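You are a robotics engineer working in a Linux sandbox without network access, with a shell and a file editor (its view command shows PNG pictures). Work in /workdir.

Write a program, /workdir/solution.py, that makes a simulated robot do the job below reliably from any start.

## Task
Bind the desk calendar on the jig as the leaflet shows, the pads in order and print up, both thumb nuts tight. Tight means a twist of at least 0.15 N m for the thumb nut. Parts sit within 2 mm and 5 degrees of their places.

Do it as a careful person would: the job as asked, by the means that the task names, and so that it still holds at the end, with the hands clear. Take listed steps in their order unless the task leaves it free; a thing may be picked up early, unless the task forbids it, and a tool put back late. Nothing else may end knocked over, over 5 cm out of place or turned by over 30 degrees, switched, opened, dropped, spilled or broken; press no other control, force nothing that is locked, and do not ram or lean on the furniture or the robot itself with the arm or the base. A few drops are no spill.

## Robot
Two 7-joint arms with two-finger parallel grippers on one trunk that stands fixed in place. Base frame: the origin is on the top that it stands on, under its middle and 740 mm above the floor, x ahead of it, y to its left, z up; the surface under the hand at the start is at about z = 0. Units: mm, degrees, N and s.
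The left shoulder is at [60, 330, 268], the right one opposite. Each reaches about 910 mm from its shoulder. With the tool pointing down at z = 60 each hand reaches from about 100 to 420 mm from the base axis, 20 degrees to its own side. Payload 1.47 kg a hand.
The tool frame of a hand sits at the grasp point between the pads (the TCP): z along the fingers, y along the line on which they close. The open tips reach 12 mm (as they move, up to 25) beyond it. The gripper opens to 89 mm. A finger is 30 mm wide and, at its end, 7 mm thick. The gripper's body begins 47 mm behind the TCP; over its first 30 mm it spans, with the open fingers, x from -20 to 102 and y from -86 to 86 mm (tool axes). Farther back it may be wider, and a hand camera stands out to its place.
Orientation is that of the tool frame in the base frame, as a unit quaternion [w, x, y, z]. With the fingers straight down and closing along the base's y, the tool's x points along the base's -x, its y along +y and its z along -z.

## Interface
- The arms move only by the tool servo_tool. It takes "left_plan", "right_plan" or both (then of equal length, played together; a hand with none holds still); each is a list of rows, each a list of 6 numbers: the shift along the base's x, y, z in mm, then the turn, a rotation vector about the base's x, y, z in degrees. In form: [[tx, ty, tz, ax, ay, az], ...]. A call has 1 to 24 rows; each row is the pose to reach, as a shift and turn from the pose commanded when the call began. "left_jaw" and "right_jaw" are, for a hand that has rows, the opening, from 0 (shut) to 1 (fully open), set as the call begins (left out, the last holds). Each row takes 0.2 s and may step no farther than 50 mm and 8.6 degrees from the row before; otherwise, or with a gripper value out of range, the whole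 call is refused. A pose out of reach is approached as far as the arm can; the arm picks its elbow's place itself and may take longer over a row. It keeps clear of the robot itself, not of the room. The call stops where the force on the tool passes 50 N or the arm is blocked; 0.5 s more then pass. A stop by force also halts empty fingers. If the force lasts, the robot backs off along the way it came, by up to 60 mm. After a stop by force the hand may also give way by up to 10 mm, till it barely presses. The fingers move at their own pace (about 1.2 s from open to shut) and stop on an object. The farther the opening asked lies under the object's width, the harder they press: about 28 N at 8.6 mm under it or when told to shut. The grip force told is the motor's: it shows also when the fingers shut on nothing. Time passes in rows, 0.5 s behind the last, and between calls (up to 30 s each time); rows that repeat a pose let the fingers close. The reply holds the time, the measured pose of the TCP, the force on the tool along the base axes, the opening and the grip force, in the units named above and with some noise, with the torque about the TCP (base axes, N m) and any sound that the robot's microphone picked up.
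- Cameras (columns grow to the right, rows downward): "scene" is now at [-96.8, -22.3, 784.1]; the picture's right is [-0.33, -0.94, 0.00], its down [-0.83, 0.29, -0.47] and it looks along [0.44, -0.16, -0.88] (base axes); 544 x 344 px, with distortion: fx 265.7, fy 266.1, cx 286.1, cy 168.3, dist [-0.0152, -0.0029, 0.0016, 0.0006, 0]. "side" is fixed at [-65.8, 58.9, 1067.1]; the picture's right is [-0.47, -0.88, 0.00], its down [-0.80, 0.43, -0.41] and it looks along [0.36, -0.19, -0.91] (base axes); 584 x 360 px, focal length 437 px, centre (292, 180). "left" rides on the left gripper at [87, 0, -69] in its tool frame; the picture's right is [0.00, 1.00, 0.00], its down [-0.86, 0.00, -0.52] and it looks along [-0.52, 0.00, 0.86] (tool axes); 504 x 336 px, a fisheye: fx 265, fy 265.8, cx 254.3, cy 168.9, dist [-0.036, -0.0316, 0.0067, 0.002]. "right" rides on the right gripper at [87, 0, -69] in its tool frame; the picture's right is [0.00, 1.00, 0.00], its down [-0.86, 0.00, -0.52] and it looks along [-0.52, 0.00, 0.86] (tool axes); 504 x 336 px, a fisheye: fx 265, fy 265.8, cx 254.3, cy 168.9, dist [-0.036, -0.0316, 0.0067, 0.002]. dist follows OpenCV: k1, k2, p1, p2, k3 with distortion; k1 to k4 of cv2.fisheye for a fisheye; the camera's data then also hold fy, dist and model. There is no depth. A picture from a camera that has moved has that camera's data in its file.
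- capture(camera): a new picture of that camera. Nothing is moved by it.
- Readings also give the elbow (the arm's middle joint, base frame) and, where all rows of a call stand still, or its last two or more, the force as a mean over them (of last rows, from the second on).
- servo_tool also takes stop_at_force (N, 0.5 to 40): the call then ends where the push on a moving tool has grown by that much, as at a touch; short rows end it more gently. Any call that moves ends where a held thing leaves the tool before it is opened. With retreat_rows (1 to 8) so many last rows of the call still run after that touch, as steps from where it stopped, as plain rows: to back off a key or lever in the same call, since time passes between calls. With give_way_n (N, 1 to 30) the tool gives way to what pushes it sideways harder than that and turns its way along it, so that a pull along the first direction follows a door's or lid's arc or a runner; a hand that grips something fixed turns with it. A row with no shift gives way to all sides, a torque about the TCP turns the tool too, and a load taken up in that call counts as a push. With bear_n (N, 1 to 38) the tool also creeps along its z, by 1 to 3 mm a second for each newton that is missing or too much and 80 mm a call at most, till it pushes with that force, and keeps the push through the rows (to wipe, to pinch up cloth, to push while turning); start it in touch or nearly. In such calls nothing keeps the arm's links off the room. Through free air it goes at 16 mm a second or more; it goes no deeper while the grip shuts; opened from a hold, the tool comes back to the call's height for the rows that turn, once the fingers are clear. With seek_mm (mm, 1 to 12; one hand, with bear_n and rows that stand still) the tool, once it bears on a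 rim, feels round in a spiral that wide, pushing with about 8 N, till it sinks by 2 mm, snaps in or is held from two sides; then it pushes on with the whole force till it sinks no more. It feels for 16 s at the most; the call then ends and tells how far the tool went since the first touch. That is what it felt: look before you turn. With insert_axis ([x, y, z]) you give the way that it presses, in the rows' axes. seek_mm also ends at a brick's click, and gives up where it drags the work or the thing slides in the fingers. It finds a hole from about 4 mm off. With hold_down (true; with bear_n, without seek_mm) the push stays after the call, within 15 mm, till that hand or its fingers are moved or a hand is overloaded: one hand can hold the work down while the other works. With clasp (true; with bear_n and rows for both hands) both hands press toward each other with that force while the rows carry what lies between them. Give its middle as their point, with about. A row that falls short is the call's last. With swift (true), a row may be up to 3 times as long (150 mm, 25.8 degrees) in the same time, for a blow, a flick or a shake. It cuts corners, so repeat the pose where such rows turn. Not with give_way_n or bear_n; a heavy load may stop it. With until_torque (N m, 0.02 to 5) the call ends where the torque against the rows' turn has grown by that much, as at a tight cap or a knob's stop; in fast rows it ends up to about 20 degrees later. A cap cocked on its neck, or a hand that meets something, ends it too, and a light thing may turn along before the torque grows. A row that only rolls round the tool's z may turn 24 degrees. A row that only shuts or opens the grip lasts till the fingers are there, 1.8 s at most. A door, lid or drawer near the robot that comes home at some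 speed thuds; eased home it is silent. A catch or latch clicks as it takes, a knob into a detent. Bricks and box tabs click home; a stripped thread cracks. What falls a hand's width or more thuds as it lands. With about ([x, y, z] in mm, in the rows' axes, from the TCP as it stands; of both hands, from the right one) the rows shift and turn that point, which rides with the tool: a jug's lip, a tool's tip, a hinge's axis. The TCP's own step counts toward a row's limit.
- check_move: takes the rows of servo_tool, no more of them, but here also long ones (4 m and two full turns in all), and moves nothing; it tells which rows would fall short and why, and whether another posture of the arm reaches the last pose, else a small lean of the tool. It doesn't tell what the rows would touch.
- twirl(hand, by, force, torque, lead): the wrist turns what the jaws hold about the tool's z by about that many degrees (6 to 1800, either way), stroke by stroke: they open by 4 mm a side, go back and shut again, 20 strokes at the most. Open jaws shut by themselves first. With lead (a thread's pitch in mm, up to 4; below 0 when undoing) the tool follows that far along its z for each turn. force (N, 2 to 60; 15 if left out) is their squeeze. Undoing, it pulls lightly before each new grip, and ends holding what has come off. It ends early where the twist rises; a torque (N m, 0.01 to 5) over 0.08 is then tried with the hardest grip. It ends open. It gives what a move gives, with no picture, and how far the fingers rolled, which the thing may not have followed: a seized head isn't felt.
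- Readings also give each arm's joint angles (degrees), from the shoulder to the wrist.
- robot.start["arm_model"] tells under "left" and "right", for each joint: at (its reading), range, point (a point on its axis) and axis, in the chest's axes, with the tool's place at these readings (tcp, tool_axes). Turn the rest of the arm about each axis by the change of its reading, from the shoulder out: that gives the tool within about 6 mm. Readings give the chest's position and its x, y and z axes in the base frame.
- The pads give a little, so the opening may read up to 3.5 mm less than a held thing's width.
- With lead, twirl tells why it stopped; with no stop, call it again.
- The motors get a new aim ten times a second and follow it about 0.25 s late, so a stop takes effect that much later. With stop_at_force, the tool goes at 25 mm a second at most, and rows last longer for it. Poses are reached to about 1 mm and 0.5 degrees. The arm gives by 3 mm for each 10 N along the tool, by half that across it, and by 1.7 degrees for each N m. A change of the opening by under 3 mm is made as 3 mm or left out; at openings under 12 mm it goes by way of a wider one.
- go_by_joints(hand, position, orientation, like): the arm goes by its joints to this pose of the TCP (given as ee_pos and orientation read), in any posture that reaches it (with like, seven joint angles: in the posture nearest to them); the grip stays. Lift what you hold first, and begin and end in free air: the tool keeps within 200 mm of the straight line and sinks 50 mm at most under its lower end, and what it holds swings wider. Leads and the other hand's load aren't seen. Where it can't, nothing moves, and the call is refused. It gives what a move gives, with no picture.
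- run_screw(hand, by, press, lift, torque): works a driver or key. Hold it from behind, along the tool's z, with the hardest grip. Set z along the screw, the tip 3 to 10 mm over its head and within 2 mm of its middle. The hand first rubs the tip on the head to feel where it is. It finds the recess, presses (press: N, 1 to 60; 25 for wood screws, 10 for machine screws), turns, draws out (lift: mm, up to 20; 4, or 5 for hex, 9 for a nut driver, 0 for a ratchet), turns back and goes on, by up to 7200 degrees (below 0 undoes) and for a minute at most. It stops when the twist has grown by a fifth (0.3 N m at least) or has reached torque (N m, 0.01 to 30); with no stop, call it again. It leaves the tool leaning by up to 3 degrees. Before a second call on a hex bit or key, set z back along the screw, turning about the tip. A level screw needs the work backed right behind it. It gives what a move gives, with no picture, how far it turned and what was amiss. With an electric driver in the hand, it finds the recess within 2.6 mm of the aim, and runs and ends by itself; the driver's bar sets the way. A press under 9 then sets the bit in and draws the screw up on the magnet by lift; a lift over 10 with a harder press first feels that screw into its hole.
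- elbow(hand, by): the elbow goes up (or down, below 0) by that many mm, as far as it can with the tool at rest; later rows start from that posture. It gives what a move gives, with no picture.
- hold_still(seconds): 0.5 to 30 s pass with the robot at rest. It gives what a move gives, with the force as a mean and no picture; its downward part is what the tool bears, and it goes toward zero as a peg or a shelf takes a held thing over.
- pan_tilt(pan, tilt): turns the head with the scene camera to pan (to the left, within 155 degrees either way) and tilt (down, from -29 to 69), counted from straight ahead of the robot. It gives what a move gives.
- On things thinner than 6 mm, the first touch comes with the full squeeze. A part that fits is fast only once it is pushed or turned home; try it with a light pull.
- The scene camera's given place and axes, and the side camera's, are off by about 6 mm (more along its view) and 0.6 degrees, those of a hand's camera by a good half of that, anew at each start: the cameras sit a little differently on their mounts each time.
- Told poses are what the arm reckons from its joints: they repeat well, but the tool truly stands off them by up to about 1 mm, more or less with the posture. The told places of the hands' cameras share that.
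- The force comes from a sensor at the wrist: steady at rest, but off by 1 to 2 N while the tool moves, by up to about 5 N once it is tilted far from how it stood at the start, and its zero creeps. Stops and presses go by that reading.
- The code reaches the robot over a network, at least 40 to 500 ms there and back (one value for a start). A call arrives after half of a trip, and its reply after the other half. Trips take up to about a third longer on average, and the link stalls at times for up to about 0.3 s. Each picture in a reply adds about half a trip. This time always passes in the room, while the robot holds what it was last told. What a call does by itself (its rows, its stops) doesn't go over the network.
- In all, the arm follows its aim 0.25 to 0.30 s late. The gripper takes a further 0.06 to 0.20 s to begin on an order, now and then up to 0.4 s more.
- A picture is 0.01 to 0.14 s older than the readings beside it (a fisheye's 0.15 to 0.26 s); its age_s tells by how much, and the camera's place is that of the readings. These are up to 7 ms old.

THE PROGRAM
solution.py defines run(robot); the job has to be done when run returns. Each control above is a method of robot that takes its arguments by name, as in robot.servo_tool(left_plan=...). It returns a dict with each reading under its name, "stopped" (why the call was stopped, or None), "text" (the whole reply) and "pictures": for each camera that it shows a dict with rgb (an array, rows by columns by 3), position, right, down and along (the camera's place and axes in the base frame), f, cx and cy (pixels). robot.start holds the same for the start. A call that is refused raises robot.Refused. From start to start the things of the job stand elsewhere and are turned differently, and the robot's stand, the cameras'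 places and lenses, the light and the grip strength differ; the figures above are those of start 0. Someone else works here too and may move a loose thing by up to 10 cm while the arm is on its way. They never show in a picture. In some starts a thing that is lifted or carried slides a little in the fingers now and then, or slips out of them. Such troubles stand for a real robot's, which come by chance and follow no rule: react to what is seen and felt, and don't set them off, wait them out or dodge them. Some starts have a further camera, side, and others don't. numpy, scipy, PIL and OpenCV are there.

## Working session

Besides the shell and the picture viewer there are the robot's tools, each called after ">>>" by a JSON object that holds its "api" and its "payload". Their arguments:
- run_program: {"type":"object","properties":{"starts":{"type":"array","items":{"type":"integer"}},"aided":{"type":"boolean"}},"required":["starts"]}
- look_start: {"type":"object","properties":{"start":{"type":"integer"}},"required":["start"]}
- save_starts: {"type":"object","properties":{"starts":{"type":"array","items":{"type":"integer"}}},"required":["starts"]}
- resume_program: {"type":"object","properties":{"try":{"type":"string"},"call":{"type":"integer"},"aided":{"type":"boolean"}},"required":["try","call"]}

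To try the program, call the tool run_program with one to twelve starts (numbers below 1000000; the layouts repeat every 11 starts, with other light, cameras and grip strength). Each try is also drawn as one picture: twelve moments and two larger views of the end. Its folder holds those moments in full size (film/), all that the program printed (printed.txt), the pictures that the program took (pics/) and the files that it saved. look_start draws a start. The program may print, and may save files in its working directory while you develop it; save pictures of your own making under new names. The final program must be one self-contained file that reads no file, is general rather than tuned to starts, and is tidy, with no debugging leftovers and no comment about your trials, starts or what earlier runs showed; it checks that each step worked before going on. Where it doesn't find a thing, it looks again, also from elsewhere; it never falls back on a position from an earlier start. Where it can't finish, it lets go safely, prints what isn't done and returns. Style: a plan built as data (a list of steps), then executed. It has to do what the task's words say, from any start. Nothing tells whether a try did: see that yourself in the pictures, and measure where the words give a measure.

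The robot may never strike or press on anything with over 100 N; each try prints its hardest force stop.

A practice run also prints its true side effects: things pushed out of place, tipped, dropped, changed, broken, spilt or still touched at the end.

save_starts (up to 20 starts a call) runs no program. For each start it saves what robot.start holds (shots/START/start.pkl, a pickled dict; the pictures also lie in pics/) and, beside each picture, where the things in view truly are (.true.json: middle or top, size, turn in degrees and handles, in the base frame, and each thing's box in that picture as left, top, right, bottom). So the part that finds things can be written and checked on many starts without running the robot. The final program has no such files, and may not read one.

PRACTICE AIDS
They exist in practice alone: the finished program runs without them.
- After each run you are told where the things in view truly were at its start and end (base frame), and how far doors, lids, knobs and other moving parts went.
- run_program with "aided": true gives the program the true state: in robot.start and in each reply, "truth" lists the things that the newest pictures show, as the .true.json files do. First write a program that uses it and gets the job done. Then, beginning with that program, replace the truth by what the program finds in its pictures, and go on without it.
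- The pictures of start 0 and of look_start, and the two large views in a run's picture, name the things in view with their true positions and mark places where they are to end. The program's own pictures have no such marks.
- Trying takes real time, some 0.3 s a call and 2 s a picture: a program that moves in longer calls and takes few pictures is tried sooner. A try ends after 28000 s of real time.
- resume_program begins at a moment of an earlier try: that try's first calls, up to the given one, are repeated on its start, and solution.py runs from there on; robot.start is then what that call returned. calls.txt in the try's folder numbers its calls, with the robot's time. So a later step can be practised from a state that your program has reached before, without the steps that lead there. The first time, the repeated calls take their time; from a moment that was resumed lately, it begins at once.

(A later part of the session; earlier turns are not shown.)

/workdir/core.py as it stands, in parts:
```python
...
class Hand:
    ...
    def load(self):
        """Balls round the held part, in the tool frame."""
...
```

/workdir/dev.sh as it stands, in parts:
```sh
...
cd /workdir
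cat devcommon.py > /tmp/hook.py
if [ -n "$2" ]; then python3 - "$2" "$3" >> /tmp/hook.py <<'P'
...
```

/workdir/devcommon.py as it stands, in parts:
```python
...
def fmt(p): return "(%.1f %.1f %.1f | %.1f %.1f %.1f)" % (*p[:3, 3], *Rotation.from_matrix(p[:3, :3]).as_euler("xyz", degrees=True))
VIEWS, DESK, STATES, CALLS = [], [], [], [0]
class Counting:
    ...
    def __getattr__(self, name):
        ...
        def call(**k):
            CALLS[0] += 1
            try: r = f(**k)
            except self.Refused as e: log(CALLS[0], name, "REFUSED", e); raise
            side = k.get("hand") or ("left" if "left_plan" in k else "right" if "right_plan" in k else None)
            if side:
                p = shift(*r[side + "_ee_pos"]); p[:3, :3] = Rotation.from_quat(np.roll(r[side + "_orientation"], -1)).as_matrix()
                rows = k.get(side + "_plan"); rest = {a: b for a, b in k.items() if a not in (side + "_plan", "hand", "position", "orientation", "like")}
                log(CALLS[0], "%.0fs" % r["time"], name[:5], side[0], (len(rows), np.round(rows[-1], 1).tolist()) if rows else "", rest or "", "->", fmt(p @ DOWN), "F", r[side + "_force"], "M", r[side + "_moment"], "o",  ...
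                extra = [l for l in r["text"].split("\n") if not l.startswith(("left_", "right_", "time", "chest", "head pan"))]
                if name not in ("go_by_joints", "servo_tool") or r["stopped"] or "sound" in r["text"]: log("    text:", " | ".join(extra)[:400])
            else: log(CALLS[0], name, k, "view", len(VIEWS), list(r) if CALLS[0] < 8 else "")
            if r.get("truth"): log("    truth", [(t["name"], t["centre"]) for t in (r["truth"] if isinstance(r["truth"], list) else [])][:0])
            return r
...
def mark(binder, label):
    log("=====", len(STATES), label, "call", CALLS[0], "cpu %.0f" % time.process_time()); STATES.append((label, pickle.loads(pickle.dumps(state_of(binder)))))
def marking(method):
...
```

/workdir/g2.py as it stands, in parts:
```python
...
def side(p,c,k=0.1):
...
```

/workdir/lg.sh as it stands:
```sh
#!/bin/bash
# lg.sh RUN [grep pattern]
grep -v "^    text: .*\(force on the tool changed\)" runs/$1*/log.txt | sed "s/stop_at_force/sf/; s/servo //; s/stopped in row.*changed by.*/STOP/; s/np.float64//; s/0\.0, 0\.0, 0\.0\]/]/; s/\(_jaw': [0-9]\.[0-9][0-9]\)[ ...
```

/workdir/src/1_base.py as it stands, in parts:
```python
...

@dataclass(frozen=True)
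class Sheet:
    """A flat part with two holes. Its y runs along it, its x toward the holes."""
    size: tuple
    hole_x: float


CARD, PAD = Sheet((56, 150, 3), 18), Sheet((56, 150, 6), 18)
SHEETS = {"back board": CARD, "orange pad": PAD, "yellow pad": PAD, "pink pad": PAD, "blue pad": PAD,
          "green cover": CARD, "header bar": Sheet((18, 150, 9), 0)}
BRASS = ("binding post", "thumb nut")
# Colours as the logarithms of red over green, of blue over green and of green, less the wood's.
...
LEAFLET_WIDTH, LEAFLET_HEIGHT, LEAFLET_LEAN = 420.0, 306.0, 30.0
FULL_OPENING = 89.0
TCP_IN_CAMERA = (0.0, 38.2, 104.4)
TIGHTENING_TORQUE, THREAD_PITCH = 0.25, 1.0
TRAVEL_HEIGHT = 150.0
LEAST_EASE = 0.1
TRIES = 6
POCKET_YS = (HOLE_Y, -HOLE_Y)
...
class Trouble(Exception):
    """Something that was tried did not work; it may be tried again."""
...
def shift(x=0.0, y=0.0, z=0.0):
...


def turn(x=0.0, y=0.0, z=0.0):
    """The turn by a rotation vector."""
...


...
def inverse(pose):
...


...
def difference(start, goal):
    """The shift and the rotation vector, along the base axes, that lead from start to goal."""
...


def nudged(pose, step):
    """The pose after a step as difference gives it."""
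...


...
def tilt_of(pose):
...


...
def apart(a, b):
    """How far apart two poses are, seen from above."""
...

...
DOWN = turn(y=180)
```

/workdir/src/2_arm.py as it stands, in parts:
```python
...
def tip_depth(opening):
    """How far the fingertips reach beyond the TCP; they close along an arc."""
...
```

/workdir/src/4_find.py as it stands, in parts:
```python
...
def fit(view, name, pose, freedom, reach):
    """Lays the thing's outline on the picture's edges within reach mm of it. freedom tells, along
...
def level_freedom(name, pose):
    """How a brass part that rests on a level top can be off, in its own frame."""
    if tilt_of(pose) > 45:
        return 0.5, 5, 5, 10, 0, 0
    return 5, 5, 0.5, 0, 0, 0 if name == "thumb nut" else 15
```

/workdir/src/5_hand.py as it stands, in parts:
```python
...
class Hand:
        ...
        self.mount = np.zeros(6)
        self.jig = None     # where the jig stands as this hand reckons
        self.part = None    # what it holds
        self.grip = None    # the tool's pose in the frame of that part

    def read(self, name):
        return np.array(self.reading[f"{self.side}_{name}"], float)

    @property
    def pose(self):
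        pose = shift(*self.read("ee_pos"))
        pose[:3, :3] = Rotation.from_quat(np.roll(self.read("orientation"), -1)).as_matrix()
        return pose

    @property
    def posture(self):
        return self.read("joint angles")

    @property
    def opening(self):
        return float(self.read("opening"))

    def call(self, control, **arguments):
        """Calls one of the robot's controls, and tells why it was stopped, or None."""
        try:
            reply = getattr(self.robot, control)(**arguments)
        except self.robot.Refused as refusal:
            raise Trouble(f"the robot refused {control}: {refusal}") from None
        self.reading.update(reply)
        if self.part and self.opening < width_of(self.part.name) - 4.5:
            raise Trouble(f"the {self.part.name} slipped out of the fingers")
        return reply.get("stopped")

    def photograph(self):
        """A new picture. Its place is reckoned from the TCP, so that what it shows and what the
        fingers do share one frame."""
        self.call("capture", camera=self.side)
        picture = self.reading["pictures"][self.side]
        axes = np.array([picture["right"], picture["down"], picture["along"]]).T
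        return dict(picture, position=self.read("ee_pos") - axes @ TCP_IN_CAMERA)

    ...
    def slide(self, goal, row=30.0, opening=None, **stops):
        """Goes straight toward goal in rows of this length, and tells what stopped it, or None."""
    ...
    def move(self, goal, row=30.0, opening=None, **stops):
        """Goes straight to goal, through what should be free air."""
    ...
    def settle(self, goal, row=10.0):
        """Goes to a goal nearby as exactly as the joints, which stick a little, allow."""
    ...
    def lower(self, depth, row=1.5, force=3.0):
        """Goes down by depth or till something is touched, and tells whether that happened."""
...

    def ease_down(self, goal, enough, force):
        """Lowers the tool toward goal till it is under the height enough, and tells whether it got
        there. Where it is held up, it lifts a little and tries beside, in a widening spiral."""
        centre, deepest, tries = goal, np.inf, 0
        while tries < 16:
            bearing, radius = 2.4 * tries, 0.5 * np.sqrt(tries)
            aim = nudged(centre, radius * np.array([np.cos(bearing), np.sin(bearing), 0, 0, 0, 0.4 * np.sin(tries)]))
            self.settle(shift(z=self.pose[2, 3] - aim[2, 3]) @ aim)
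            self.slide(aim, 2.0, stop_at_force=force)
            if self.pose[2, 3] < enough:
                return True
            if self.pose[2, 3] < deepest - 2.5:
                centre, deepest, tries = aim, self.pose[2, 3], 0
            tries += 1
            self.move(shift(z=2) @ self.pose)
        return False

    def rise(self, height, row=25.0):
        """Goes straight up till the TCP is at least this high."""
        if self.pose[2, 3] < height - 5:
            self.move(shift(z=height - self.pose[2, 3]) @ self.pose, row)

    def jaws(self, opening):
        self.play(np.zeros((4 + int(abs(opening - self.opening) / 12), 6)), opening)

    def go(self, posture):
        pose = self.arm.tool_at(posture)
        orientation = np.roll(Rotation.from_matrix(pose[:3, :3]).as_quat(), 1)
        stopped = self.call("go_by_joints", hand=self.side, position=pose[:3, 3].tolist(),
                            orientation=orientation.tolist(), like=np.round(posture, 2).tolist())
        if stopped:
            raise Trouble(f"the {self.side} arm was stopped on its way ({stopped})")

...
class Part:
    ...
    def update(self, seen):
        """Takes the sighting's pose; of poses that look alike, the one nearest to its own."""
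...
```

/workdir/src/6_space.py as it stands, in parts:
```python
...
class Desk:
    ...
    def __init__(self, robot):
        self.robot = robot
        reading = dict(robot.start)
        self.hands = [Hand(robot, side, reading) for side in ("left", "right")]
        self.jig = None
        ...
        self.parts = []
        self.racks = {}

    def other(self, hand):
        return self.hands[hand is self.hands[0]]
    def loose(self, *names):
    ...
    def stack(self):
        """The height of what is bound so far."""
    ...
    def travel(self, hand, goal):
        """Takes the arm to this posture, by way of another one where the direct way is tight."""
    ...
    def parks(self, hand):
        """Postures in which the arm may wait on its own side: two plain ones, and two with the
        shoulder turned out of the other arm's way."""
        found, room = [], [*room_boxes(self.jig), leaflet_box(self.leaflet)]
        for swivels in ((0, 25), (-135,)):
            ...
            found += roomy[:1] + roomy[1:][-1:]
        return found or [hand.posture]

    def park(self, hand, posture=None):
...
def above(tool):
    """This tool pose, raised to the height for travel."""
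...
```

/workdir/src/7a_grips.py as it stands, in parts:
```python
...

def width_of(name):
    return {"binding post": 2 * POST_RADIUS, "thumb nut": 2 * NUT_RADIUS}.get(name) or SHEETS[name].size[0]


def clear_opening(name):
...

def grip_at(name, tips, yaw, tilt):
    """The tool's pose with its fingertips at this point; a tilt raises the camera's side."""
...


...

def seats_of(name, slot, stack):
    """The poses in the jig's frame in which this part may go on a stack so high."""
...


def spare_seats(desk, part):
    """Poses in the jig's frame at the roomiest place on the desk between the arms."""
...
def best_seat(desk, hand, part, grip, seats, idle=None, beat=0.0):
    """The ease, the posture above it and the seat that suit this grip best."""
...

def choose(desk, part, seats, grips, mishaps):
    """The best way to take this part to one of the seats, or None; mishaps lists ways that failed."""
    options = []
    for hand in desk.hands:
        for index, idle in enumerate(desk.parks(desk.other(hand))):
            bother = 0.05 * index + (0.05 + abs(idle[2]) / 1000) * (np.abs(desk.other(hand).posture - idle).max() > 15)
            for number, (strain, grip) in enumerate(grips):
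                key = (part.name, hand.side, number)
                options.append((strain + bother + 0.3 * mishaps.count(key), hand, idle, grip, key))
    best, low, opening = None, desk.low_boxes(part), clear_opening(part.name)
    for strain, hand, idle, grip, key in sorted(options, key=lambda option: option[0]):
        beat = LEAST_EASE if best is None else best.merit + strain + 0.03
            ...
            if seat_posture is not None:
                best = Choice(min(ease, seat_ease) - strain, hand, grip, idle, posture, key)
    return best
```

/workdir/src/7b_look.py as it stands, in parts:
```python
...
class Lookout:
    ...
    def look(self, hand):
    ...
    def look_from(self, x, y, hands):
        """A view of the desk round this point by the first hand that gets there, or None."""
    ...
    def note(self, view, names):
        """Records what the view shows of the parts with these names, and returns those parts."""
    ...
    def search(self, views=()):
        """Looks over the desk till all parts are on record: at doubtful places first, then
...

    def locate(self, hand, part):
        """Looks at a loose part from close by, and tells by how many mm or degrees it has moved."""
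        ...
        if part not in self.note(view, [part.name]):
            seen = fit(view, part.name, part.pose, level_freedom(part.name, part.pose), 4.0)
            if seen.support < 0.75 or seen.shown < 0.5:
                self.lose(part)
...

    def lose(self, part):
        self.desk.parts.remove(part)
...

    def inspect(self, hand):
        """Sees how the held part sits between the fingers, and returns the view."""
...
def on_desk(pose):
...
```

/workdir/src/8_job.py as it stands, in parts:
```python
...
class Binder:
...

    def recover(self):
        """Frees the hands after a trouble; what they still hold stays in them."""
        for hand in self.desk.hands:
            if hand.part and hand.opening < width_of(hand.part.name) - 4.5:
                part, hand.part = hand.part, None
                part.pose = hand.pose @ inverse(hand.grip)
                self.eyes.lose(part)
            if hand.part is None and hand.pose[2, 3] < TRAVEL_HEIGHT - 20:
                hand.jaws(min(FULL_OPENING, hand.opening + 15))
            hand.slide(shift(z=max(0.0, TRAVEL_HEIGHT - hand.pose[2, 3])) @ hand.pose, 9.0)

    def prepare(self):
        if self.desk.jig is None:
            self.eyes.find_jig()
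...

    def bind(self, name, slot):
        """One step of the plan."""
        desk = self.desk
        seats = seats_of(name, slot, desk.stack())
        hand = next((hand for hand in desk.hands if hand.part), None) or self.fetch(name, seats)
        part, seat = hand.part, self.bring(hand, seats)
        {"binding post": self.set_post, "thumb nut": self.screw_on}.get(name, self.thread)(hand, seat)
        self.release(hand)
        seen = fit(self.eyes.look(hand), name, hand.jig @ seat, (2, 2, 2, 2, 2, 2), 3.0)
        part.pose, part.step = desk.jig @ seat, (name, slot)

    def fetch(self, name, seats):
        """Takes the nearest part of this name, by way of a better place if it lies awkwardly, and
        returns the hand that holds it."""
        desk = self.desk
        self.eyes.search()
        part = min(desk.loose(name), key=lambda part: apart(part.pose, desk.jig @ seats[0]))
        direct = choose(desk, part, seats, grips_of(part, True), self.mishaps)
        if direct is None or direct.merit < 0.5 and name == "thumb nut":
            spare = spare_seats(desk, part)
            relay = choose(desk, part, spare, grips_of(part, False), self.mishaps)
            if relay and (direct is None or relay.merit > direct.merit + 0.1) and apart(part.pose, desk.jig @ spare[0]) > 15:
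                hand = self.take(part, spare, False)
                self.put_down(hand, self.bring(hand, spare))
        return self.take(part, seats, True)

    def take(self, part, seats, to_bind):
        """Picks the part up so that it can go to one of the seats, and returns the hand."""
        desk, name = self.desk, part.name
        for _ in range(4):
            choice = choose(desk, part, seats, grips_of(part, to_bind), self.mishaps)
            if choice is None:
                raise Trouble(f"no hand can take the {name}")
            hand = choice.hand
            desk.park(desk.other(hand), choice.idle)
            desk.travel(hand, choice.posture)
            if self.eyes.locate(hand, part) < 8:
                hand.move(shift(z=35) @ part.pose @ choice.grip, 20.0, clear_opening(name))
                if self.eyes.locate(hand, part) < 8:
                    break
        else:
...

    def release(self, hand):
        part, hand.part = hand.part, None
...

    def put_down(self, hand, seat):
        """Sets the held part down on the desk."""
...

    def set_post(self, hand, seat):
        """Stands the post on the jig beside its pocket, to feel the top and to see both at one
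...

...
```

```bash
cd /workdir && python3 - <<'P'
import pickle,json,glob,numpy as np
np.set_printoptions(precision=2,suppress=True,linewidth=200)
D=pickle.load(open('runs/017_start0/views.pkl','rb'))
F=sorted(glob.glob('runs/017_start0/pics/*.json')); print(len(F),F[:6])
J=[(f,json.load(open(f))) for f in F if 'true' not in f]
out={'left':[],'right':[]}
for w in D['views']:
    p=w['picture']
    for f,j in J:
        if np.allclose(j['along'],p['along']) and np.allclose(j['right'],p['right']) and np.linalg.norm(np.array(j['position'])-p['position'])<5 and p.get('model'):
            out['left' if 'left' in f else 'right'].append(np.array(j['position'])-p['position']); break
for k,v in out.items():
    v=np.array(v); print(k,len(v),np.median(v,0),v.std(0),np.abs(v-np.median(v,0)).max(0))
print(D['mounts']); print({k:v[:3,3] for k,v in D['jigs'].items()})
P
./lg.sh 017_start0 "." 190 | awk '/screw_on/{c++} c==1' | head -24;  for s in 0 1 2; do ./lg.sh 017_start$s "fit bind" 140 | cut -c14-; done
```

```text
98 ['runs/017_start0/pics/000_left.json', 'runs/017_start0/pics/000_right.json', 'runs/017_start0/pics/000_scene.json', 'runs/017_start0/pics/000_side.json', 'runs/017_start0/pics/006_left.json', 'runs/017_start0/pics/009_left.json']
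left 60 [0.2  1.35 0.01] [0.14 0.19 0.16] [0.29 0.63 0.4 ]
right 35 [ 1.28 -0.01  0.07] [0.27 0.17 0.21] [1.28 0.43 0.59]
{'left': array([-3.35,  2.2 ,  9.06, -0.07,  0.  ,  0.28]), 'right': array([ 0.06, -4.23, -5.57, -0.3 ,  0.38, -0.34])}
{'left': array([ 286.07, -174.64,    0.  ]), 'right': array([ 286.25, -174.5 ,    0.  ])}
===== 21 ('screw_on',) call 344 cpu 85
345 595s l (3, [-0.3, 0.3, -35.9, 0.0, -0.7, 0.3])  -> (299.5 -129.6 113.7 | 0.1 0.7 -179.7) F [-0.1, 1.0, -0.7] M [-0.14, -0.01, 0.0] o 22.7 
346 capture {'camera': 'left'} view 81 
    fit inspect thumb nut (300.1 -129.8 85.3 | 0.1 -0.1 -179.8) d [ 0.   -0.01  0.01 -0.08  0.24 -0.  ] shown 0.55 sup 1.00 open 0.00 miss 0.17
347 596s l (2, [-0.1, 0.1, -5.3, 0.1, -0.1, -0.1])  -> (299.4 -128.9 108.6 | 0.1 0.7 -179.7) F [-0.2, 1.0, -0.5] M [-0.14, -0.02, 0.01] o 22.7 
348 598s l (2, [-0.0, -0.6, -0.2, 0.1, -0.1, -0.1])  -> (299.4 -128.9 108.7 | 0.1 0.7 -179.7) F [-0.3, 1.0, -0.7] M [-0.13, -0.04, 0.01] o 22.7 
349 599s l (2, [-0.0, -0.6, -0.3, 0.1, -0.1, -0.1])  -> (299.2 -130.1 108.7 | -0.3 0.9 -179.5) F [-0.2, 1.1, -0.6] M [-0.15, -0.02, 0.0] o 22.7 
350 602s l (16, [0.0, 0.0, -14.0, ]) {'sf': 4.0} -> (299.4 -130.5 102.6 | -0.3 0.9 -179.5) F [0.2, 1.2, 0.3] M [-0.15, -0.03, 0.01] o 22.7 STOP
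351 604s l (8, [0, 0, 0, 0, 0, -64]) {'bear_n': 5} -> (299.9 -130.9 102.2 | -0.4 1.0 116.1) F [0.1, 0.3, 3.6] M [-0.24, 0.02, 0.02] o 22.7 
352 606s l (8, [0, 0, 0, 0, 0, -64]) {'bear_n': 5} -> (299.3 -130.4 102.0 | -0.2 1.1 52.2) F [-1.3, 1.6, 4.3] M [-0.09, 0.11, 0.02] o 22.7 
353 609s l (8, [0, 0, 0, 0, 0, -64]) {'bear_n': 5} -> (299.3 -130.2 101.7 | -0.1 0.7 -11.9) F [-0.6, 1.8, 3.8] M [-0.04, 0.0, 0.03] o 22.7 
354 658s twirl l  {'by': 720, 'torque': 0.25, 'lead': 1.0} -> (300.2 -128.5 100.5 | 0.2 0.7 -11.8) F [-0.1, 1.1, -0.3] M [-0.16, -0.01, 0.0] o 34.9 
    text: fingers rolled: 720.0 | strokes: 5
355 capture {'camera': 'left'} view 82 
    fit inspect thumb nut (298.0 -129.3 72.0 | 0.0 0.1 -11.9) d [-1.7  -1.15 -0.06 -0.1   0.17  0.  ] shown 1.00 sup 0.92 open 0.00 miss 0.39
356 708s twirl l  {'by': 720, 'torque': 0.25, 'lead': 1.0} -> (301.7 -129.6 99.3 | 0.7 0.8 -12.2) F [0.2, 1.2, -0.4] M [-0.18, 0.04, 0.0] o 34.9 
    text: fingers rolled: 720.0 | strokes: 5
357 capture {'camera': 'left'} view 83 
    fit inspect thumb nut (297.9 -129.1 70.3 | 0.4 0.4 -12.3) d [-1.59  1.02 -0.49 -0.16  0.26  0.  ] shown 1.00 sup 0.87 open 0.00 miss 0.41
358 754s twirl l  {'by': 720, 'torque': 0.25, 'lead': 1.0} -> (300.3 -130.3 98.8 | 0.4 -1.1 106.0) F [0.2, 1.1, 0.1] M [-0.15, 0.03, 0.01] o 34.6 the twist at the wrist rose to the torque as
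    text: fingers rolled: 470.0 | strokes: 5 | stopped: the twist at the wrist rose to the torque asked for
359 capture {'camera': 'left'} view 84 
    fit inspect thumb nut (300.8 -132.6 69.6 | 0.3 -1.2 105.9) d [-0.72  0.34 -0.15 -0.39  0.11  0.01] shown 1.00 sup 0.90 open 0.00 miss 0.46
360 756s l (4, [0.0, 0.0, 0.0, ]) {'left_jaw': 0.42} -> (300.3 -130.3 98.8 | 0.4 -1.1 106.0) F [0.0, 1.1, -0.1] M [-0.15, 0.0, 0.0] o 38.4 
binding post (301.1 -129.8 25.5 | 0.4 -0.9 0.5) d [ 1.11 -0.22 -0.46  0.38 -0.86  0.41] shown 1.00 sup 0.84 open 0.00 miss 0.43
binding post (301.5 -219.5 25.9 | 0.3 -0.9 0.3) d [ 1.38  0.17 -0.08  0.35 -0.93  0.17] shown 1.00 sup 0.90 open 0.00 miss 0.48
back board (282.1 -174.6 31.0 | -0.0 -0.4 -0.2) d [-0.12 -0.11  0.99 -0.04 -0.45 -0.27] shown 1.00 sup 0.85 open 0.79 miss 0.50
orange pad (281.7 -174.3 33.3 | -0.4 -1.3 0.3) d [-0.5   0.23  0.34 -0.43 -1.31  0.21] shown 1.00 sup 0.95 open 0.76 miss 0.39
yellow pad (282.7 -174.5 39.0 | 0.1 0.4 -0.2) d [ 0.48  0.05 -0.01  0.12  0.4  -0.23] shown 1.00 sup 0.97 open 0.79 miss 0.31
pink pad (281.9 -173.6 45.0 | 0.2 -0.3 -0.7) d [-0.13  1.07  0.01  0.17 -0.29 -0.79] shown 1.00 sup 0.91 open 0.86 miss 0.34
blue pad (281.7 -174.9 50.9 | 0.2 -0.9 -0.1) d [-0.52 -0.34 -0.13  0.22 -0.94 -0.22] shown 1.00 sup 1.00 open 0.73 miss 0.28
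green cover (282.1 -174.9 56.8 | 0.2 -0.4 0.4) d [ 0.06 -0.2  -0.19  0.16 -0.41  0.27] shown 1.00 sup 0.90 open 0.78 miss 0.37
header bar (300.0 -174.3 59.8 | -0.2 -0.1 179.9) d [-0.05  0.27 -0.23  0.23  0.11 -0.19] shown 0.91 sup 0.91 open 0.71 miss 0.3
thumb nut (300.3 -131.0 68.5 | -0.2 0.6 179.9) d [ 0.32 -1.34 -0.51  0.23 -0.61 -0.21] shown 1.00 sup 0.94 open 0.00 miss 0.37
thumb nut (299.2 -220.6 68.9 | -0.3 -1.5 0.0) d [-0.96 -1.03 -0.09 -0.3  -1.45 -0.1 ] shown 1.00 sup 0.88 open 0.00 miss 0.47
binding post (300.9 -130.4 25.8 | 0.0 -0.8 0.4) d [ 0.94 -0.33 -0.23  0.   -0.83  0.43] shown 1.00 sup 0.87 open 0.00 miss 0.39
binding post (301.0 -220.2 26.2 | -0.4 -1.7 0.0) d [ 1.1  -0.17  0.24 -0.43 -1.75  0.07] shown 1.00 sup 0.90 open 0.00 miss 0.4
back board (282.7 -176.0 30.3 | -0.1 -0.9 0.2) d [ 0.29 -1.09  0.28 -0.15 -0.94  0.1 ] shown 1.00 sup 0.81 open 0.81 miss 0.49
orange pad (282.8 -174.1 33.2 | 0.2 -0.6 0.4) d [ 0.44  0.89  0.21  0.21 -0.63  0.34] shown 1.00 sup 0.97 open 0.85 miss 0.33
yellow pad (282.4 -175.5 39.0 | -0.0 -0.5 0.6) d [ 0.05 -0.57  0.05 -0.02 -0.47  0.53] shown 1.00 sup 0.99 open 0.81 miss 0.29
pink pad (281.2 -174.8 45.0 | -0.1 -0.3 0.2) d [-0.71  0.19  0.02 -0.06 -0.28  0.2 ] shown 1.00 sup 0.96 open 0.90 miss 0.28
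blue pad (282.2 -175.1 50.9 | 0.1 0.1 0.4) d [-0.23 -0.2  -0.1   0.14  0.06  0.3 ] shown 1.00 sup 0.99 open 0.81 miss 0.25
green cover (282.5 -174.7 56.4 | 0.0 -0.2 0.2) d [ 0.59  0.35 -0.57  0.02 -0.16  0.24] shown 1.00 sup 0.96 open 0.76 miss 0.31
header bar (300.2 -175.0 58.9 | 0.7 0.1 0.5) d [ 0.3   0.05 -1.08  0.71  0.09  0.56] shown 1.00 sup 0.84 open 0.70 miss 0.48
thumb nut (300.3 -128.3 68.7 | -0.2 -0.4 -150.0) d [-0.    1.58 -0.27 -0.05  0.39 -0.04] shown 1.00 sup 0.95 open 0.00 miss 0.3
binding post (300.4 -130.2 27.8 | 0.2 -0.2 90.4) d [ 0.28 -0.07  1.79  0.18  0.2   0.32] shown 1.00 sup 0.96 open 0.00 miss 0.3
binding post (302.0 -220.2 25.2 | -0.1 -1.9 0.6) d [ 1.72 -0.07 -0.83 -0.09 -1.9   0.5 ] shown 1.00 sup 0.90 open 0.00 miss 0.4
back board (282.4 -175.5 30.1 | 0.0 -0.5 0.2) d [ 0.39 -0.33  0.09  0.03 -0.49  0.07] shown 1.00 sup 0.78 open 0.69 miss 0.56
orange pad (282.3 -175.3 32.9 | -0.0 -0.2 -0.0) d [ 0.15 -0.18 -0.12 -0.01 -0.16 -0.12] shown 1.00 sup 0.96 open 0.80 miss 0.31
yellow pad (282.4 -175.2 38.8 | -0.2 0.1 0.5) d [ 0.42 -0.01 -0.18 -0.18  0.12  0.36] shown 1.00 sup 0.99 open 0.80 miss 0.28
pink pad (281.9 -175.7 44.7 | -0.2 -0.3 0.6) d [-0.28 -0.54 -0.26 -0.21 -0.27  0.49] shown 1.00 sup 0.93 open 0.83 miss 0.33
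blue pad (282.1 -175.1 51.4 | -0.1 0.1 0.3) d [ 0.05  0.09  0.35 -0.07  0.12  0.13] shown 1.00 sup 1.00 open 0.89 miss 0.26
green cover (282.2 -175.5 56.5 | -0.1 -0.5 0.1) d [ 0.03 -0.33 -0.52 -0.13 -0.45  0.03] shown 1.00 sup 0.96 open 0.76 miss 0.27
header bar (300.5 -174.6 59.8 | 0.3 0.3 0.2) d [ 0.47  0.51 -0.2   0.27  0.3   0.04] shown 1.00 sup 0.96 open 0.49 miss 0.44
thumb nut (298.2 -130.1 69.5 | 0.1 0.2 -120.0) d [-1.92  0.06  0.47  0.11 -0.21 -0.12] shown 1.00 sup 0.95 open 0.00 miss 0.36
thumb nut (299.2 -220.5 68.2 | -0.1 0.5 150.2) d [-1.04 -0.36 -0.8  -0.11 -0.48  0.09] shown 1.00 sup 0.94 open 0.00 miss 0.35
```

```bash
cd /workdir && cat t3.py; for s in 0 1 2; do ./lg.sh 017_start$s "." 200 | awk '/=====/{if(n)printf "%s:%d ", l,n; n=0; l=($0~/thread/)?"thr":($0~/set_post/)?"post":""} /sf.: (7|3)\.0/{if(l)n++}'; echo; done
```

```text
from t1 import *
import time,sys
class R:
    class Refused(Exception): pass
def desk_of(i):
    r=R(); r.start=pickle.load(open(f'shots/{i}/start.pkl','rb')); d=Desk(r); d.jig=jigof(i)
    for h in d.hands: h.jig=d.jig
    for t in truth(i):
        if t['name']=='leaflet': d.leaflet=level(*t['centre'][:2],0,t['yaw']+90)@shift(-98,0,0)
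        if t['name'] in SHAPES:
            p=Part(t['name'],level(*t['centre'][:2],t['foot_top_z'][0],t['yaw']+90)); d.parts.append(p)
            if p.pose[2,3]>10: d.racks[p.name]=rack_boxes(p.pose)
    return d
if __name__=='__main__':
  for i in map(int,sys.argv[1:]):
    d=desk_of(i); print('layout',i,[len(d.parks(h)) for h in d.hands],[[tuple(q[[0,2]].round().astype(int).tolist()) for q in d.parks(h)] for h in d.hands]); stack=30
    for name,slot in PLAN:
        t=time.time(); part=[p for p in d.parts if p.name==name and not p.bound][0]; seats=seats_of(name,slot,stack)
        try:
            c=choose(d,part,seats,grips_of(part,True),[])
            if c is None or (name=='thumb nut' and c.merit<0.5): print('  relay, direct merit',c and c.merit); seats=spare_seats(d,part); c=choose(d,part,seats,grips_of(part,False),[])
            if c is None: raise Trouble('none')
            tool=part.pose@c.grip
            e=d.reach(c.hand,[above(tool),tool],clear_opening(name),d.low_boxes(part),c.idle)[0]; e2,q2,seat=best_seat(d,c.hand,part,c.grip,seats,c.idle)
            print('  %-12s %-5s'%(name[:12],c.hand.side),part.pose[:2,3],'yaw %4.0f tilt %2.0f idle %4.0f %4.0f'%(yaw_of(tool),180-tilt_of(tool),c.idle[0],c.idle[2]),'J3 %3.0f %3.0f'%(c.posture[2],q2[2]),'ease %.2f %.2f'%(e,e2),'%.1fs'%(time.time()-t))
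        except Trouble as x: print('  ',x,part.pose[:2,3],'%.1fs'%(time.time()-t))
        part.pose=d.jig@seats_of(name,slot,stack)[0]; part.bound=True
        if name in SHEETS: stack+=SHEETS[name].size[2]
post:2 post:2 thr:2 thr:1 thr:1 thr:1 thr:1 thr:1 thr:3 thr:1 
post:2 post:2 thr:2 thr:2 thr:2 thr:2 thr:2 thr:1 thr:1 
post:2 post:2 thr:2 thr:2 thr:1 thr:1 thr:1 thr:1 thr:3 
```

```bash
cd /workdir && for s in 1 2; do ./lg.sh 017_start$s "." 200 | awk '/=====/{l=($0~/thread|set_post/)} /=====.*bind/{print substr($0,1,40)} /sf.: (7|3)\.0/{if(l)print}' | sed 's/(.*{.sf.: //; s/ M \[.*o / /' | cut -c1-120; done
```

```text
===== 0 ('bind', 'binding post', 0) call
88 169s l 3.0} -> (304.3 -149.7 84.6 | -0.1 -0.2 2.4) F [0.3, -0.1, 0.5] 5.9 STOP
92 174s l 3.0} -> (305.9 -129.7 80.7 | 0.0 0.3 2.9) F [0.3, 0.5, 0.8] 5.9 STOP
===== 2 ('bind', 'binding post', 1) call
112 204s l 3.0} -> (304.2 -200.2 84.5 | -0.3 -0.5 0.2) F [0.1, -0.1, 0.4] 5.9 STOP
116 209s l 3.0} -> (305.0 -219.9 80.5 | 0.1 -0.6 0.7) F [0.3, 0.2, 0.3] 5.9 STOP
===== 4 ('bind', 'back board', None) cal
143 253s r 7.0} -> (282.7 -174.1 54.3 | 0.4 -0.1 90.0) F [-0.1, 0.1, 0.3] 56.1 
144 254s r 7.0} -> (283.0 -174.9 52.5 | 0.3 -0.2 90.0) F [0.3, 0.2, 0.9] 56.1 
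===== 6 ('bind', 'orange pad', None) cal
171 300s r 7.0} -> (283.4 -190.3 77.9 | -0.1 10.0 -90.0) F [] 56.1 STOP
174 306s r 7.0} -> (283.0 -190.2 58.7 | -0.6 9.7 -89.8) F [-0.2, 1.6, 4.1] 56.1 
===== 8 ('bind', 'yellow pad', None) cal
198 344s r 7.0} -> (283.1 -175.6 86.1 | -0.5 0.2 90.2) F [-0.1, 0.1, 1.0] 56.1 STOP
201 350s r 7.0} -> (282.5 -175.0 61.7 | 0.0 0.6 90.6) F [-0.1, -0.1, 0.3] 56.1 
===== 10 ('bind', 'pink pad', None) call
228 397s l 7.0} -> (281.9 -199.5 87.3 | -1.1 0.0 90.3) F [-0.4, 0.8, 1.1] 56.1 STOP
233 405s l 7.0} -> (280.9 -198.6 69.7 | -0.6 0.1 90.3) F [-0.2, -0.2, 1.3] 56.1 
===== 12 ('bind', 'blue pad', None) call
260 448s r 7.0} -> (283.4 -190.9 87.2 | 0.1 -9.1 90.3) F [-0.2, 0.4, 1.1] 56.1 STOP
265 456s r 7.0} -> (282.1 -192.2 74.2 | 0.3 -9.2 90.3) F [-0.1, 0.1, 0.2] 56.1 
===== 14 ('bind', 'green cover', None) c
291 499s l 7.0} -> (282.0 -175.1 79.8 | -0.5 -0.2 90.0) F [-0.4, 0.1, 0.1] 56.1 
===== 16 ('bind', 'header bar', None) ca
314 533s l 7.0} -> (300.2 -175.1 91.3 | 0.4 0.2 90.6) F [-0.6, 0.4, 0.1] 18.0 
===== 18 ('bind', 'thumb nut', 0) call 3
===== 20 ('bind', 'thumb nut', 1) call 3
===== 21 ('bind', 'thumb nut', 1) call 3
===== 22 ('bind', 'thumb nut', 1) call 3
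===== 23 ('bind', 'thumb nut', 1) call 3
===== 24 ('bind', 'thumb nut', 1) call 3
===== 25 ('bind', 'thumb nut', 1) call 3
===== 0 ('bind', 'binding post', 0) call
===== 1 ('bind', 'binding post', 0) call
111 195s l 3.0} -> (310.2 -145.8 86.2 | -0.1 15.2 27.0) F [0.3, -0.3, 0.4] 6.0 STOP
115 200s l 3.0} -> (311.0 -125.0 82.0 | -0.1 15.1 26.6) F [0.3, 0.2, 0.6] 6.0 STOP
===== 3 ('bind', 'binding post', 1) call
135 226s l 3.0} -> (303.8 -200.6 84.6 | -0.1 -0.2 1.8) F [-0.1, -0.3, 0.8] 6.0 STOP
141 233s l 3.0} -> (304.4 -220.3 80.8 | -0.1 -0.2 1.8) F [0.0, -0.4, 0.3] 6.0 STOP
===== 5 ('bind', 'back board', None) cal
167 273s r 7.0} -> (282.1 -175.7 54.5 | 0.5 0.3 89.9) F [-0.2, 0.0, -0.3] 55.9 
168 274s r 7.0} -> (282.3 -175.6 52.4 | 0.3 -0.2 89.8) F [-0.1, 0.1, -0.4] 55.9 
===== 7 ('bind', 'orange pad', None) cal
196 320s l 7.0} -> (282.2 -179.5 59.0 | 0.1 -10.0 89.9) F [0.1, 0.1, -0.1] 55.9 
197 321s l 7.0} -> (282.3 -179.4 57.9 | 0.1 -10.1 89.9) F [-0.2, 0.3, 1.7] 55.9 
===== 9 ('bind', 'yellow pad', None) cal
222 360s r 7.0} -> (282.5 -174.4 63.3 | -0.6 0.1 90.4) F [-0.3, -0.7, 2.9] 55.9 
===== 11 ('bind', 'pink pad', None) call
250 407s l 7.0} -> (281.7 -180.0 69.7 | -0.2 -9.9 90.4) F [-0.2, 0.0, -0.1] 55.9 
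===== 13 ('bind', 'blue pad', None) call
279 449s r 7.0} -> (282.1 -174.5 73.2 | 0.7 -0.1 90.4) F [-0.3, -0.4, -0.8] 55.9 
===== 15 ('bind', 'green cover', None) c
305 488s l 7.0} -> (282.2 -177.3 79.8 | 0.1 0.4 90.2) F [0.0, 0.1, -0.1] 55.9 
===== 17 ('bind', 'header bar', None) ca
332 529s r 7.0} -> (300.4 -169.5 96.9 | -0.3 -9.9 -89.9) F [-0.3, -0.3, -0.1] 17.9 STOP
337 535s r 7.0} -> (300.6 -169.0 97.3 | -0.4 -9.9 -89.4) F [-0.4, -0.3, 0.2] 17.9 STOP
342 541s r 7.0} -> (300.6 -171.3 92.8 | -0.4 -9.9 -89.6) F [0.1, -0.1, -0.5] 17.9 
===== 19 ('bind', 'thumb nut', 0) call 3
===== 21 ('bind', 'thumb nut', 1) call 3
```

```bash
cd /workdir && cat > sub.py <<'P'
def sub(path, a, b):
    path='/workdir/'+path
    s=open(path).read(); assert s.count(a)==1,(path,a,s.count(a)); open(path,'w').write(s.replace(a,b))
def between(path, a, b, new):
    """replace from the start of a up to (not including) b; b None = end of file"""
    path='/workdir/'+path
    s=open(path).read(); assert s.count(a)==1,(path,a,s.count(a)); i=s.index(a); j=len(s) if b is None else s.index(b,i+1)
    open(path,'w').write(s[:i]+new+s[j:])
P
python3 - <<'P'
from sub import *
between('src/5_hand.py','    def ease_down','    def rise','''    def ease_down(self, goal, enough, force):
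        """Lowers the tool toward goal till it is under the height enough, and tells whether it got
        there. Where it is held up, it eases off and tries beside: the way that it was pushed, and
        in a widening spiral."""
        centre, deepest, tries = goal, np.inf, 0
        self.settle(shift(z=self.pose[2, 3] - goal[2, 3]) @ goal)
        aim, free = goal, self.read("force")
        while tries < 16:
            self.slide(aim, 2.0, stop_at_force=force)
            if self.pose[2, 3] < enough:
                return True
            if self.pose[2, 3] < deepest - 2.5:
                centre, deepest, tries = aim, self.pose[2, 3], 0
            tries += 1
            push = self.read("force") - free
            centre = shift(*np.clip(0.4 * push[:2], -0.8, 0.8)) @ centre if push[2] > 2.5 else centre
            bearing, radius = 2.4 * tries, 0.5 * np.sqrt(tries)
            aim = nudged(centre, radius * np.array([np.cos(bearing), np.sin(bearing), 0, 0, 0, 0.4 * np.sin(tries)]))
            self.slide(shift(z=2 + 0.7 * max(push[2] - 1, 0)) @ self.pose)
            for _ in range(2):
                self.slide(shift(z=self.pose[2, 3] - aim[2, 3]) @ aim)
        return False

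''')
sub('src/5_hand.py','''    def photograph(self):''','''    @property
    def slipped(self):
        """Whether the fingers have closed past the part that they held."""
        return self.part is not None and self.opening < width_of(self.part.name) - 4.5

    def photograph(self):''')
sub('src/5_hand.py','''        if self.part and self.opening < width_of(self.part.name) - 4.5:''','''        if self.slipped:''')
# keep call() right after the properties
between('src/7a_grips.py','@dataclass\nclass Choice','def width_of','''@dataclass
class Choice:
    """One way to take a part to a seat."""
    merit: float
    hand: Hand
    grip: np.ndarray        # the tool's pose in the part's frame
    idle: np.ndarray        # the other arm's posture meanwhile
    posture: np.ndarray     # the arm's posture above the part


''')
between('src/7a_grips.py','def grip_at','def seats_of','''def grip_at(name, along, height, yaw, tilt):
    """The tool's pose with the middle of its fingertips so far along a line across the part, and
    their lowest corner at this height; a tilt raises the camera's side."""
    tips = shift(along, 0, height + FINGER_WIDTH / 2 * abs(np.sin(np.radians(tilt))))
    return turn(z=yaw) @ tips @ DOWN @ turn(y=tilt) @ shift(z=-tip_depth(width_of(name)))


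def grips_of(part, to_bind):
    """The grips on a part as pairs of a strain and the tool's pose in the part's frame. A nut
    that is to be screwed on has to sit on the tool's axis."""
    name, yaws = part.name, range(0, 360, 15)
    if name == "thumb nut":
        ways = [(0, 0)] if to_bind else [(-7, 0), (7, 0), (-5, 15), (5, -15), (-7, 30), (7, -27)]
        return [(abs(tilt) / 100, grip_at(name, along, 3.5, yaw, tilt)) for along, tilt in ways for yaw in yaws]
    if name == "binding post":
        return [(abs(tilt) / 70, grip_at(name, 5, 30 - abs(tilt) / 8, yaw, tilt))
                for tilt in (0, 15, 30, -20) for yaw in yaws]
    grips = []
    for yaw, tilt, along in itertools.product((90, -90), (0, 10, 20, 30, 40, -10), (0, -12, 12, -23, 23)):
        height = -2.5 - 0.05 * abs(tilt) if part.pose[2, 3] > 8 else SHEETS[name].size[2] / 2 - 1.5
        middle = along + FINGER_WIDTH / 2 * np.sign(tilt) * (1 - np.cos(np.radians(tilt)))
        grips.append((abs(tilt) / 80 + abs(along) / 200, grip_at(name, middle, height, yaw, tilt)))
    return grips


''')
between('src/7a_grips.py','def choose','    best, low, opening','''def choose(desk, part, seats, grips, mishaps):
    """The best way to take this part to one of the seats, or None. It shuns the mishaps: hands
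    with tool poses at which they failed."""
    options = []
    for hand, (strain, grip) in itertools.product(desk.hands, grips):
        strain += sum(0.4 * np.exp(-(np.linalg.norm(difference(tool, part.pose @ grip)) / 30) ** 2)
                      for culprit, tool in mishaps if culprit is hand)
        for index, idle in enumerate(desk.parks(desk.other(hand))):
            bother = 0.05 * index + (0.05 + abs(idle[2]) / 1000) * (np.abs(desk.other(hand).posture - idle).max() > 15)
            options.append((strain + bother, hand, idle, grip))
''')
sub('src/7a_grips.py','for strain, hand, idle, grip, key in','for strain, hand, idle, grip in')
sub('src/7a_grips.py','posture, key)','posture)')
sub('src/1_base.py','FULL_OPENING = 89.0\n','FULL_OPENING, FINGER_WIDTH = 89.0, 30.0\n')
sub('src/1_base.py','TRIES = 6','TRIES = 10')
sub('src/6_space.py','''        self.racks = {}
''','''        self.racks = {}
        self.parking = {}
''')
sub('src/6_space.py','''        found, room = [], [*room''','''        if hand in self.parking:
            return self.parking[hand]
        found, room = [], [*room''')
sub('src/6_space.py','''        return found or [hand.posture]''','''        self.parking[hand] = found or [hand.posture]
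        return self.parking[hand]''')
sub('src/7b_look.py','if seen.support < 0.75 or seen.shown < 0.5:','if seen.support < 0.6 or seen.shown < 0.5:')
sub('src/7b_look.py','level_freedom(part.name, part.pose), 4.0)','level_freedom(part.name, part.pose), 4.0)')
sub('src/4_find.py','''    """How a brass part that rests on a level top can be off, in its own frame."""
    if tilt_of(pose) > 45:''','''    """How a part that rests on a level top can be off, in its own frame."""
    if name in SHEETS:
        return 5, 5, 0.5, 0.5, 0.5, 3
    if tilt_of(pose) > 45:''')
between('src/8_job.py','    def recover','    def prepare','''    def recover(self):
        """Frees the hands after a trouble; what they still hold stays in them."""
        for hand in self.desk.hands:
            if hand.slipped:
                part, hand.part = hand.part, None
                part.pose = hand.pose @ inverse(hand.grip)
                self.eyes.lose(part)
            if hand.pose[2, 3] < TRAVEL_HEIGHT - 20:
                if hand.part is None and hand.read("grip_force") > 3:
                    hand.jaws(hand.opening + 15)
                hand.slide(above(hand.pose), 9.0)

''')
between('src/8_job.py','    def bind','    def release','''    def bind(self, name, slot):
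        """One step of the plan. A part that cannot go on as it is held is set down and taken anew."""
        desk = self.desk
        seats = seats_of(name, slot, desk.stack())
        for _ in range(3):
            hand = next((hand for hand in desk.hands if hand.part), None) or self.fetch(name, seats)
            seat = self.bring(hand, seats) if hand.part.name == name and serves(hand) else None
            if seat is not None:
                break
            self.set_aside(hand)
        else:
            raise Trouble(f"no grip on the {name} serves")
        part = hand.part
        {"binding post": self.set_post, "thumb nut": self.screw_on}.get(name, self.thread)(hand, seat)
        self.release(hand)
        part.pose = desk.jig @ seat
        if not self.eyes.confirm(hand, name, seat):
            self.eyes.lose(part)
            raise Trouble(f"the {name} does not sit in its place")
        part.step = (name, slot)

    def fetch(self, name, seats):
        """Picks up the nearest part of this name, and returns the hand that holds it. Where it
        lies awkwardly, any grip will do that gets it to a better place."""
        desk = self.desk
        self.eyes.search()
        part = min(desk.loose(name), key=lambda part: apart(part.pose, desk.jig @ seats[0]))
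        choice = choose(desk, part, seats, grips_of(part, True), self.mishaps)
        if choice is None or choice.merit < (0.5 if name == "thumb nut" else 0.0):
            relay = choose(desk, part, spare_seats(desk, part), grips_of(part, False), self.mishaps)
            choice = relay if relay and (choice is None or relay.merit > choice.merit + 0.1) else choice
        if choice is None:
            self.eyes.lose(part)
            raise Trouble(f"no hand can take the {name}")
        self.mishaps.append((choice.hand, part.pose @ choice.grip))
        self.take(part, choice)
        self.mishaps.pop()
        return choice.hand

    def take(self, part, choice):
        """Looks at the part twice on the way down to it, grips it and lifts it a little."""
        desk, hand, name = self.desk, choice.hand, part.name
        desk.park(desk.other(hand), choice.idle)
        desk.travel(hand, choice.posture)
        self.eyes.locate(hand, part, 20.0)
        hand.move(shift(z=35) @ part.pose @ choice.grip, 20.0, clear_opening(name))
        self.eyes.locate(hand, part, 10.0)
        tool = part.pose @ choice.grip
        hand.settle(shift(z=25) @ tool)
        if hand.slide(tool, 4.0, stop_at_force=6.0) and hand.pose[2, 3] > tool[2, 3] + 2.5:
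            raise Trouble(f"the fingers met something on their way to the {name}")
        hand.jaws(max(0.0, width_of(name) - 9))
        if not -4.5 < hand.opening - width_of(name) < 3:
            hand.jaws(clear_opening(name))
            raise Trouble(f"the fingers did not close on the {name}")
        hand.part, hand.grip = part, inverse(part.pose) @ hand.pose
        hand.move(shift(z=25) @ hand.pose, 6.0)
        self.eyes.inspect(hand)

    def bring(self, hand, seats):
        """Carries the held part to above the seat that suits best, and returns that seat, or None
        if it can get to none."""
        _, posture, seat = best_seat(self.desk, hand, hand.part, hand.grip, seats)
        if posture is not None:
            self.desk.travel(hand, posture)
            self.eyes.inspect(hand)
        return seat

''')
between('src/8_job.py','    def put_down','    def set_post','''    def set_aside(self, hand):
        """Sets the held part down on a free place of the desk."""
        part, seat = hand.part, self.bring(hand, spare_seats(self.desk, hand.part))
        if seat is None:
            raise Trouble(f"there is no place to set the {part.name} down")
        hand.move(hand.jig @ shift(z=10) @ seat @ hand.grip, 20.0)
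        if not hand.lower(18):
            raise Trouble(f"the {part.name} does not meet the desk")
        part.pose = on_desk(hand.pose @ inverse(hand.grip))
        self.release(hand)

''')
sub('src/8_job.py','''                if hand.part is None and hand.read("grip_force") > 3:
                    hand.jaws(hand.opening + 15)
''','')
sub('src/7a_grips.py','def seats_of','''def serves(hand):
    """Whether the held part can be bound with this grip: a nut has to sit on the tool's axis."""
    return hand.part.name != "thumb nut" or np.hypot(*hand.grip[:2, 3]) < 3 and tilt_of(hand.grip) > 175


def seats_of''')
between('src/7b_look.py','    def locate','    def lose','''    def locate(self, hand, part, leeway):
        """Looks at a loose part from close by; it has to be within leeway of where it was."""
        before, view = part.pose, self.look(hand)
        part.grain = np.inf
        if part not in self.note(view, [part.name]):
            seen = fit(view, part.name, part.pose, level_freedom(part.name, part.pose), 4.0)
            if seen.support < 0.6 or seen.shown < 0.5:
                self.lose(part)
                raise Trouble(f"the {part.name} is no longer where it was")
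            part.update(seen)
        if np.abs(difference(before, part.pose)).max() > leeway:
            raise Trouble(f"the {part.name} has been moved")

    def confirm(self, hand, name, seat):
        """Whether the part is seen in its seat, from where the hand is or else from farther up."""
        for again in (False, True):
            view = self.look_from(*hand.jig[:2, 3], [hand]) if again else self.look(hand)
            seen = view and fit(view, name, hand.jig @ seat, (2, 2, 2, 2, 2, 2), 3.0)
            if seen and seen.support > 0.6 and np.abs(difference(hand.jig @ seat, seen.pose)).max() < 4.5:
                return True
        return False

''')
sub('devcommon.py','"cpu %.0f" % time.process_time())','"cpu %.0f" % time.process_time(), "wall %.0f" % (time.time() - T0))')
sub('devcommon.py','VIEWS, DESK,','T0 = time.time()\nVIEWS, DESK,')
sub('devcommon.py',', list(r) if CALLS[0] < 8 else "")',')')
sub('t3.py','not p.bound','not p.step'); sub('t3.py','part.bound=True','part.step=(name,slot)')
P
./build.sh final; python3 t3.py 1 5 3 2>&1 | cut -c1-120
```

```text
layout 1 [2, 4] [[(-19, 25), (136, -135)], [(-45, 0), (10, 0), (81, -135), (136, -135)]]
  binding post left  [ 346. -188.] yaw -147 tilt  0 idle  -45    0 J3   0   0 ease 1.00 1.00 0.0s
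  binding post left  [199. -21.] yaw  147 tilt  0 idle  -45    0 J3   0   0 ease 1.00 1.00 0.0s
  back board   right [ 329. -464.] yaw   76 tilt  0 idle  -19   25 J3   0   0 ease 0.94 1.00 0.1s
  orange pad   right [241. 255.] yaw  -99 tilt 10 idle  -19   25 J3   0   0 ease 0.93 1.00 2.9s
  yellow pad   right [ 419. -486.] yaw   76 tilt  0 idle  -19   25 J3   0   0 ease 1.00 1.00 0.1s
  pink pad     left  [425. 225.] yaw   81 tilt 10 idle  -45    0 J3  20   0 ease 0.92 1.00 1.0s
  blue pad     right [ 238. -442.] yaw   76 tilt 10 idle  -19   25 J3  20   0 ease 0.95 1.00 1.4s
  green cover  left  [333. 240.] yaw   81 tilt  0 idle  -45    0 J3  20   0 ease 0.90 1.00 0.1s
  header bar   left  [354.  -1.] yaw   67 tilt  0 idle  -45    0 J3   0   0 ease 1.00 1.00 0.0s
  relay, direct merit 0.00865575192264438
  thumb nut    left  [ 149. -281.] yaw -140 tilt 15 idle   10    0 J3   0   0 ease 0.59 1.00 43.9s
  thumb nut    right [ 401. -283.] yaw   48 tilt  0 idle  -19   25 J3   0   0 ease 0.91 1.00 3.5s
layout 5 [2, 4] [[(-19, 25), (136, -135)], [(-45, 0), (10, 0), (81, -135), (136, -135)]]
  binding post left  [ 410. -180.] yaw    9 tilt  0 idle  -45    0 J3   0   0 ease 1.00 1.00 0.1s
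  binding post right [244. 102.] yaw  -37 tilt  0 idle  -19   25 J3   0   0 ease 1.00 1.00 0.7s
  back board   right [ 354. -452.] yaw   92 tilt  0 idle  -19   25 J3   0   0 ease 0.95 1.00 0.1s
  orange pad   right [177. 249.] yaw  -90 tilt 10 idle  136 -135 J3   0   0 ease 0.44 1.00 16.5s
  yellow pad   right [ 447. -449.] yaw   92 tilt  0 idle  -19   25 J3   0   0 ease 1.00 1.00 0.1s
  pink pad     left  [363. 248.] yaw   90 tilt  0 idle  -45    0 J3  20   0 ease 0.90 1.00 0.1s
  blue pad     right [ 261. -455.] yaw   92 tilt  0 idle  -19   25 J3 -40   0 ease 0.90 1.00 0.2s
  green cover  left  [270. 248.] yaw  -90 tilt 20 idle  -45    0 J3  40 -40 ease 0.90 0.90 4.0s
  header bar   left  [194. -22.] yaw  -17 tilt  0 idle  -45    0 J3   0   0 ease 1.00 1.00 0.0s
  thumb nut    left  [ 195. -193.] yaw  142 tilt  0 idle   10    0 J3   0   0 ease 1.00 0.97 3.6s
  relay, direct merit None
   none [ 329. -141.] 0.6s
layout 3 [4, 4] [[(-10, 0), (10, 0), (116, -135), (136, -135)], [(-30, 0), (10, 0), (96, -135), (136, -135)]]
  binding post left  [ 314. -203.] yaw  -22 tilt  0 idle  -30    0 J3   0   0 ease 1.00 1.00 0.1s
  binding post left  [ 351. -219.] yaw -126 tilt  0 idle  -30    0 J3   0   0 ease 1.00 1.00 0.0s
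  back board   left  [ 274. -367.] yaw   84 tilt 10 idle  -30    0 J3   0 -20 ease 1.00 0.91 1.5s
  orange pad   right [214. 265.] yaw  109 tilt  0 idle  -10    0 J3   0   0 ease 1.00 1.00 0.2s
  yellow pad   right [ 366. -377.] yaw   84 tilt  0 idle  -10    0 J3   0   0 ease 0.94 1.00 0.1s
  pink pad     left  [390. 326.] yaw  109 tilt  0 idle  -30    0 J3   0   0 ease 0.97 1.00 0.1s
  blue pad     left  [ 181. -356.] yaw   84 tilt 30 idle   10    0 J3 -20 -20 ease 0.14 0.25 20.4s
  green cover  left  [302. 296.] yaw  109 tilt  0 idle  -30    0 J3   0   0 ease 0.97 1.00 0.0s
  header bar   left  [310.  41.] yaw -163 tilt  0 idle  -30    0 J3   0   0 ease 1.00 1.00 0.0s
  thumb nut    left  [167. -57.] yaw    9 tilt  0 idle  -30    0 J3   0   0 ease 1.00 1.00 0.4s
  thumb nut    left  [ 295. -121.] yaw  180 tilt  0 idle  -30    0 J3   0   0 ease 1.00 1.00 0.9s
```

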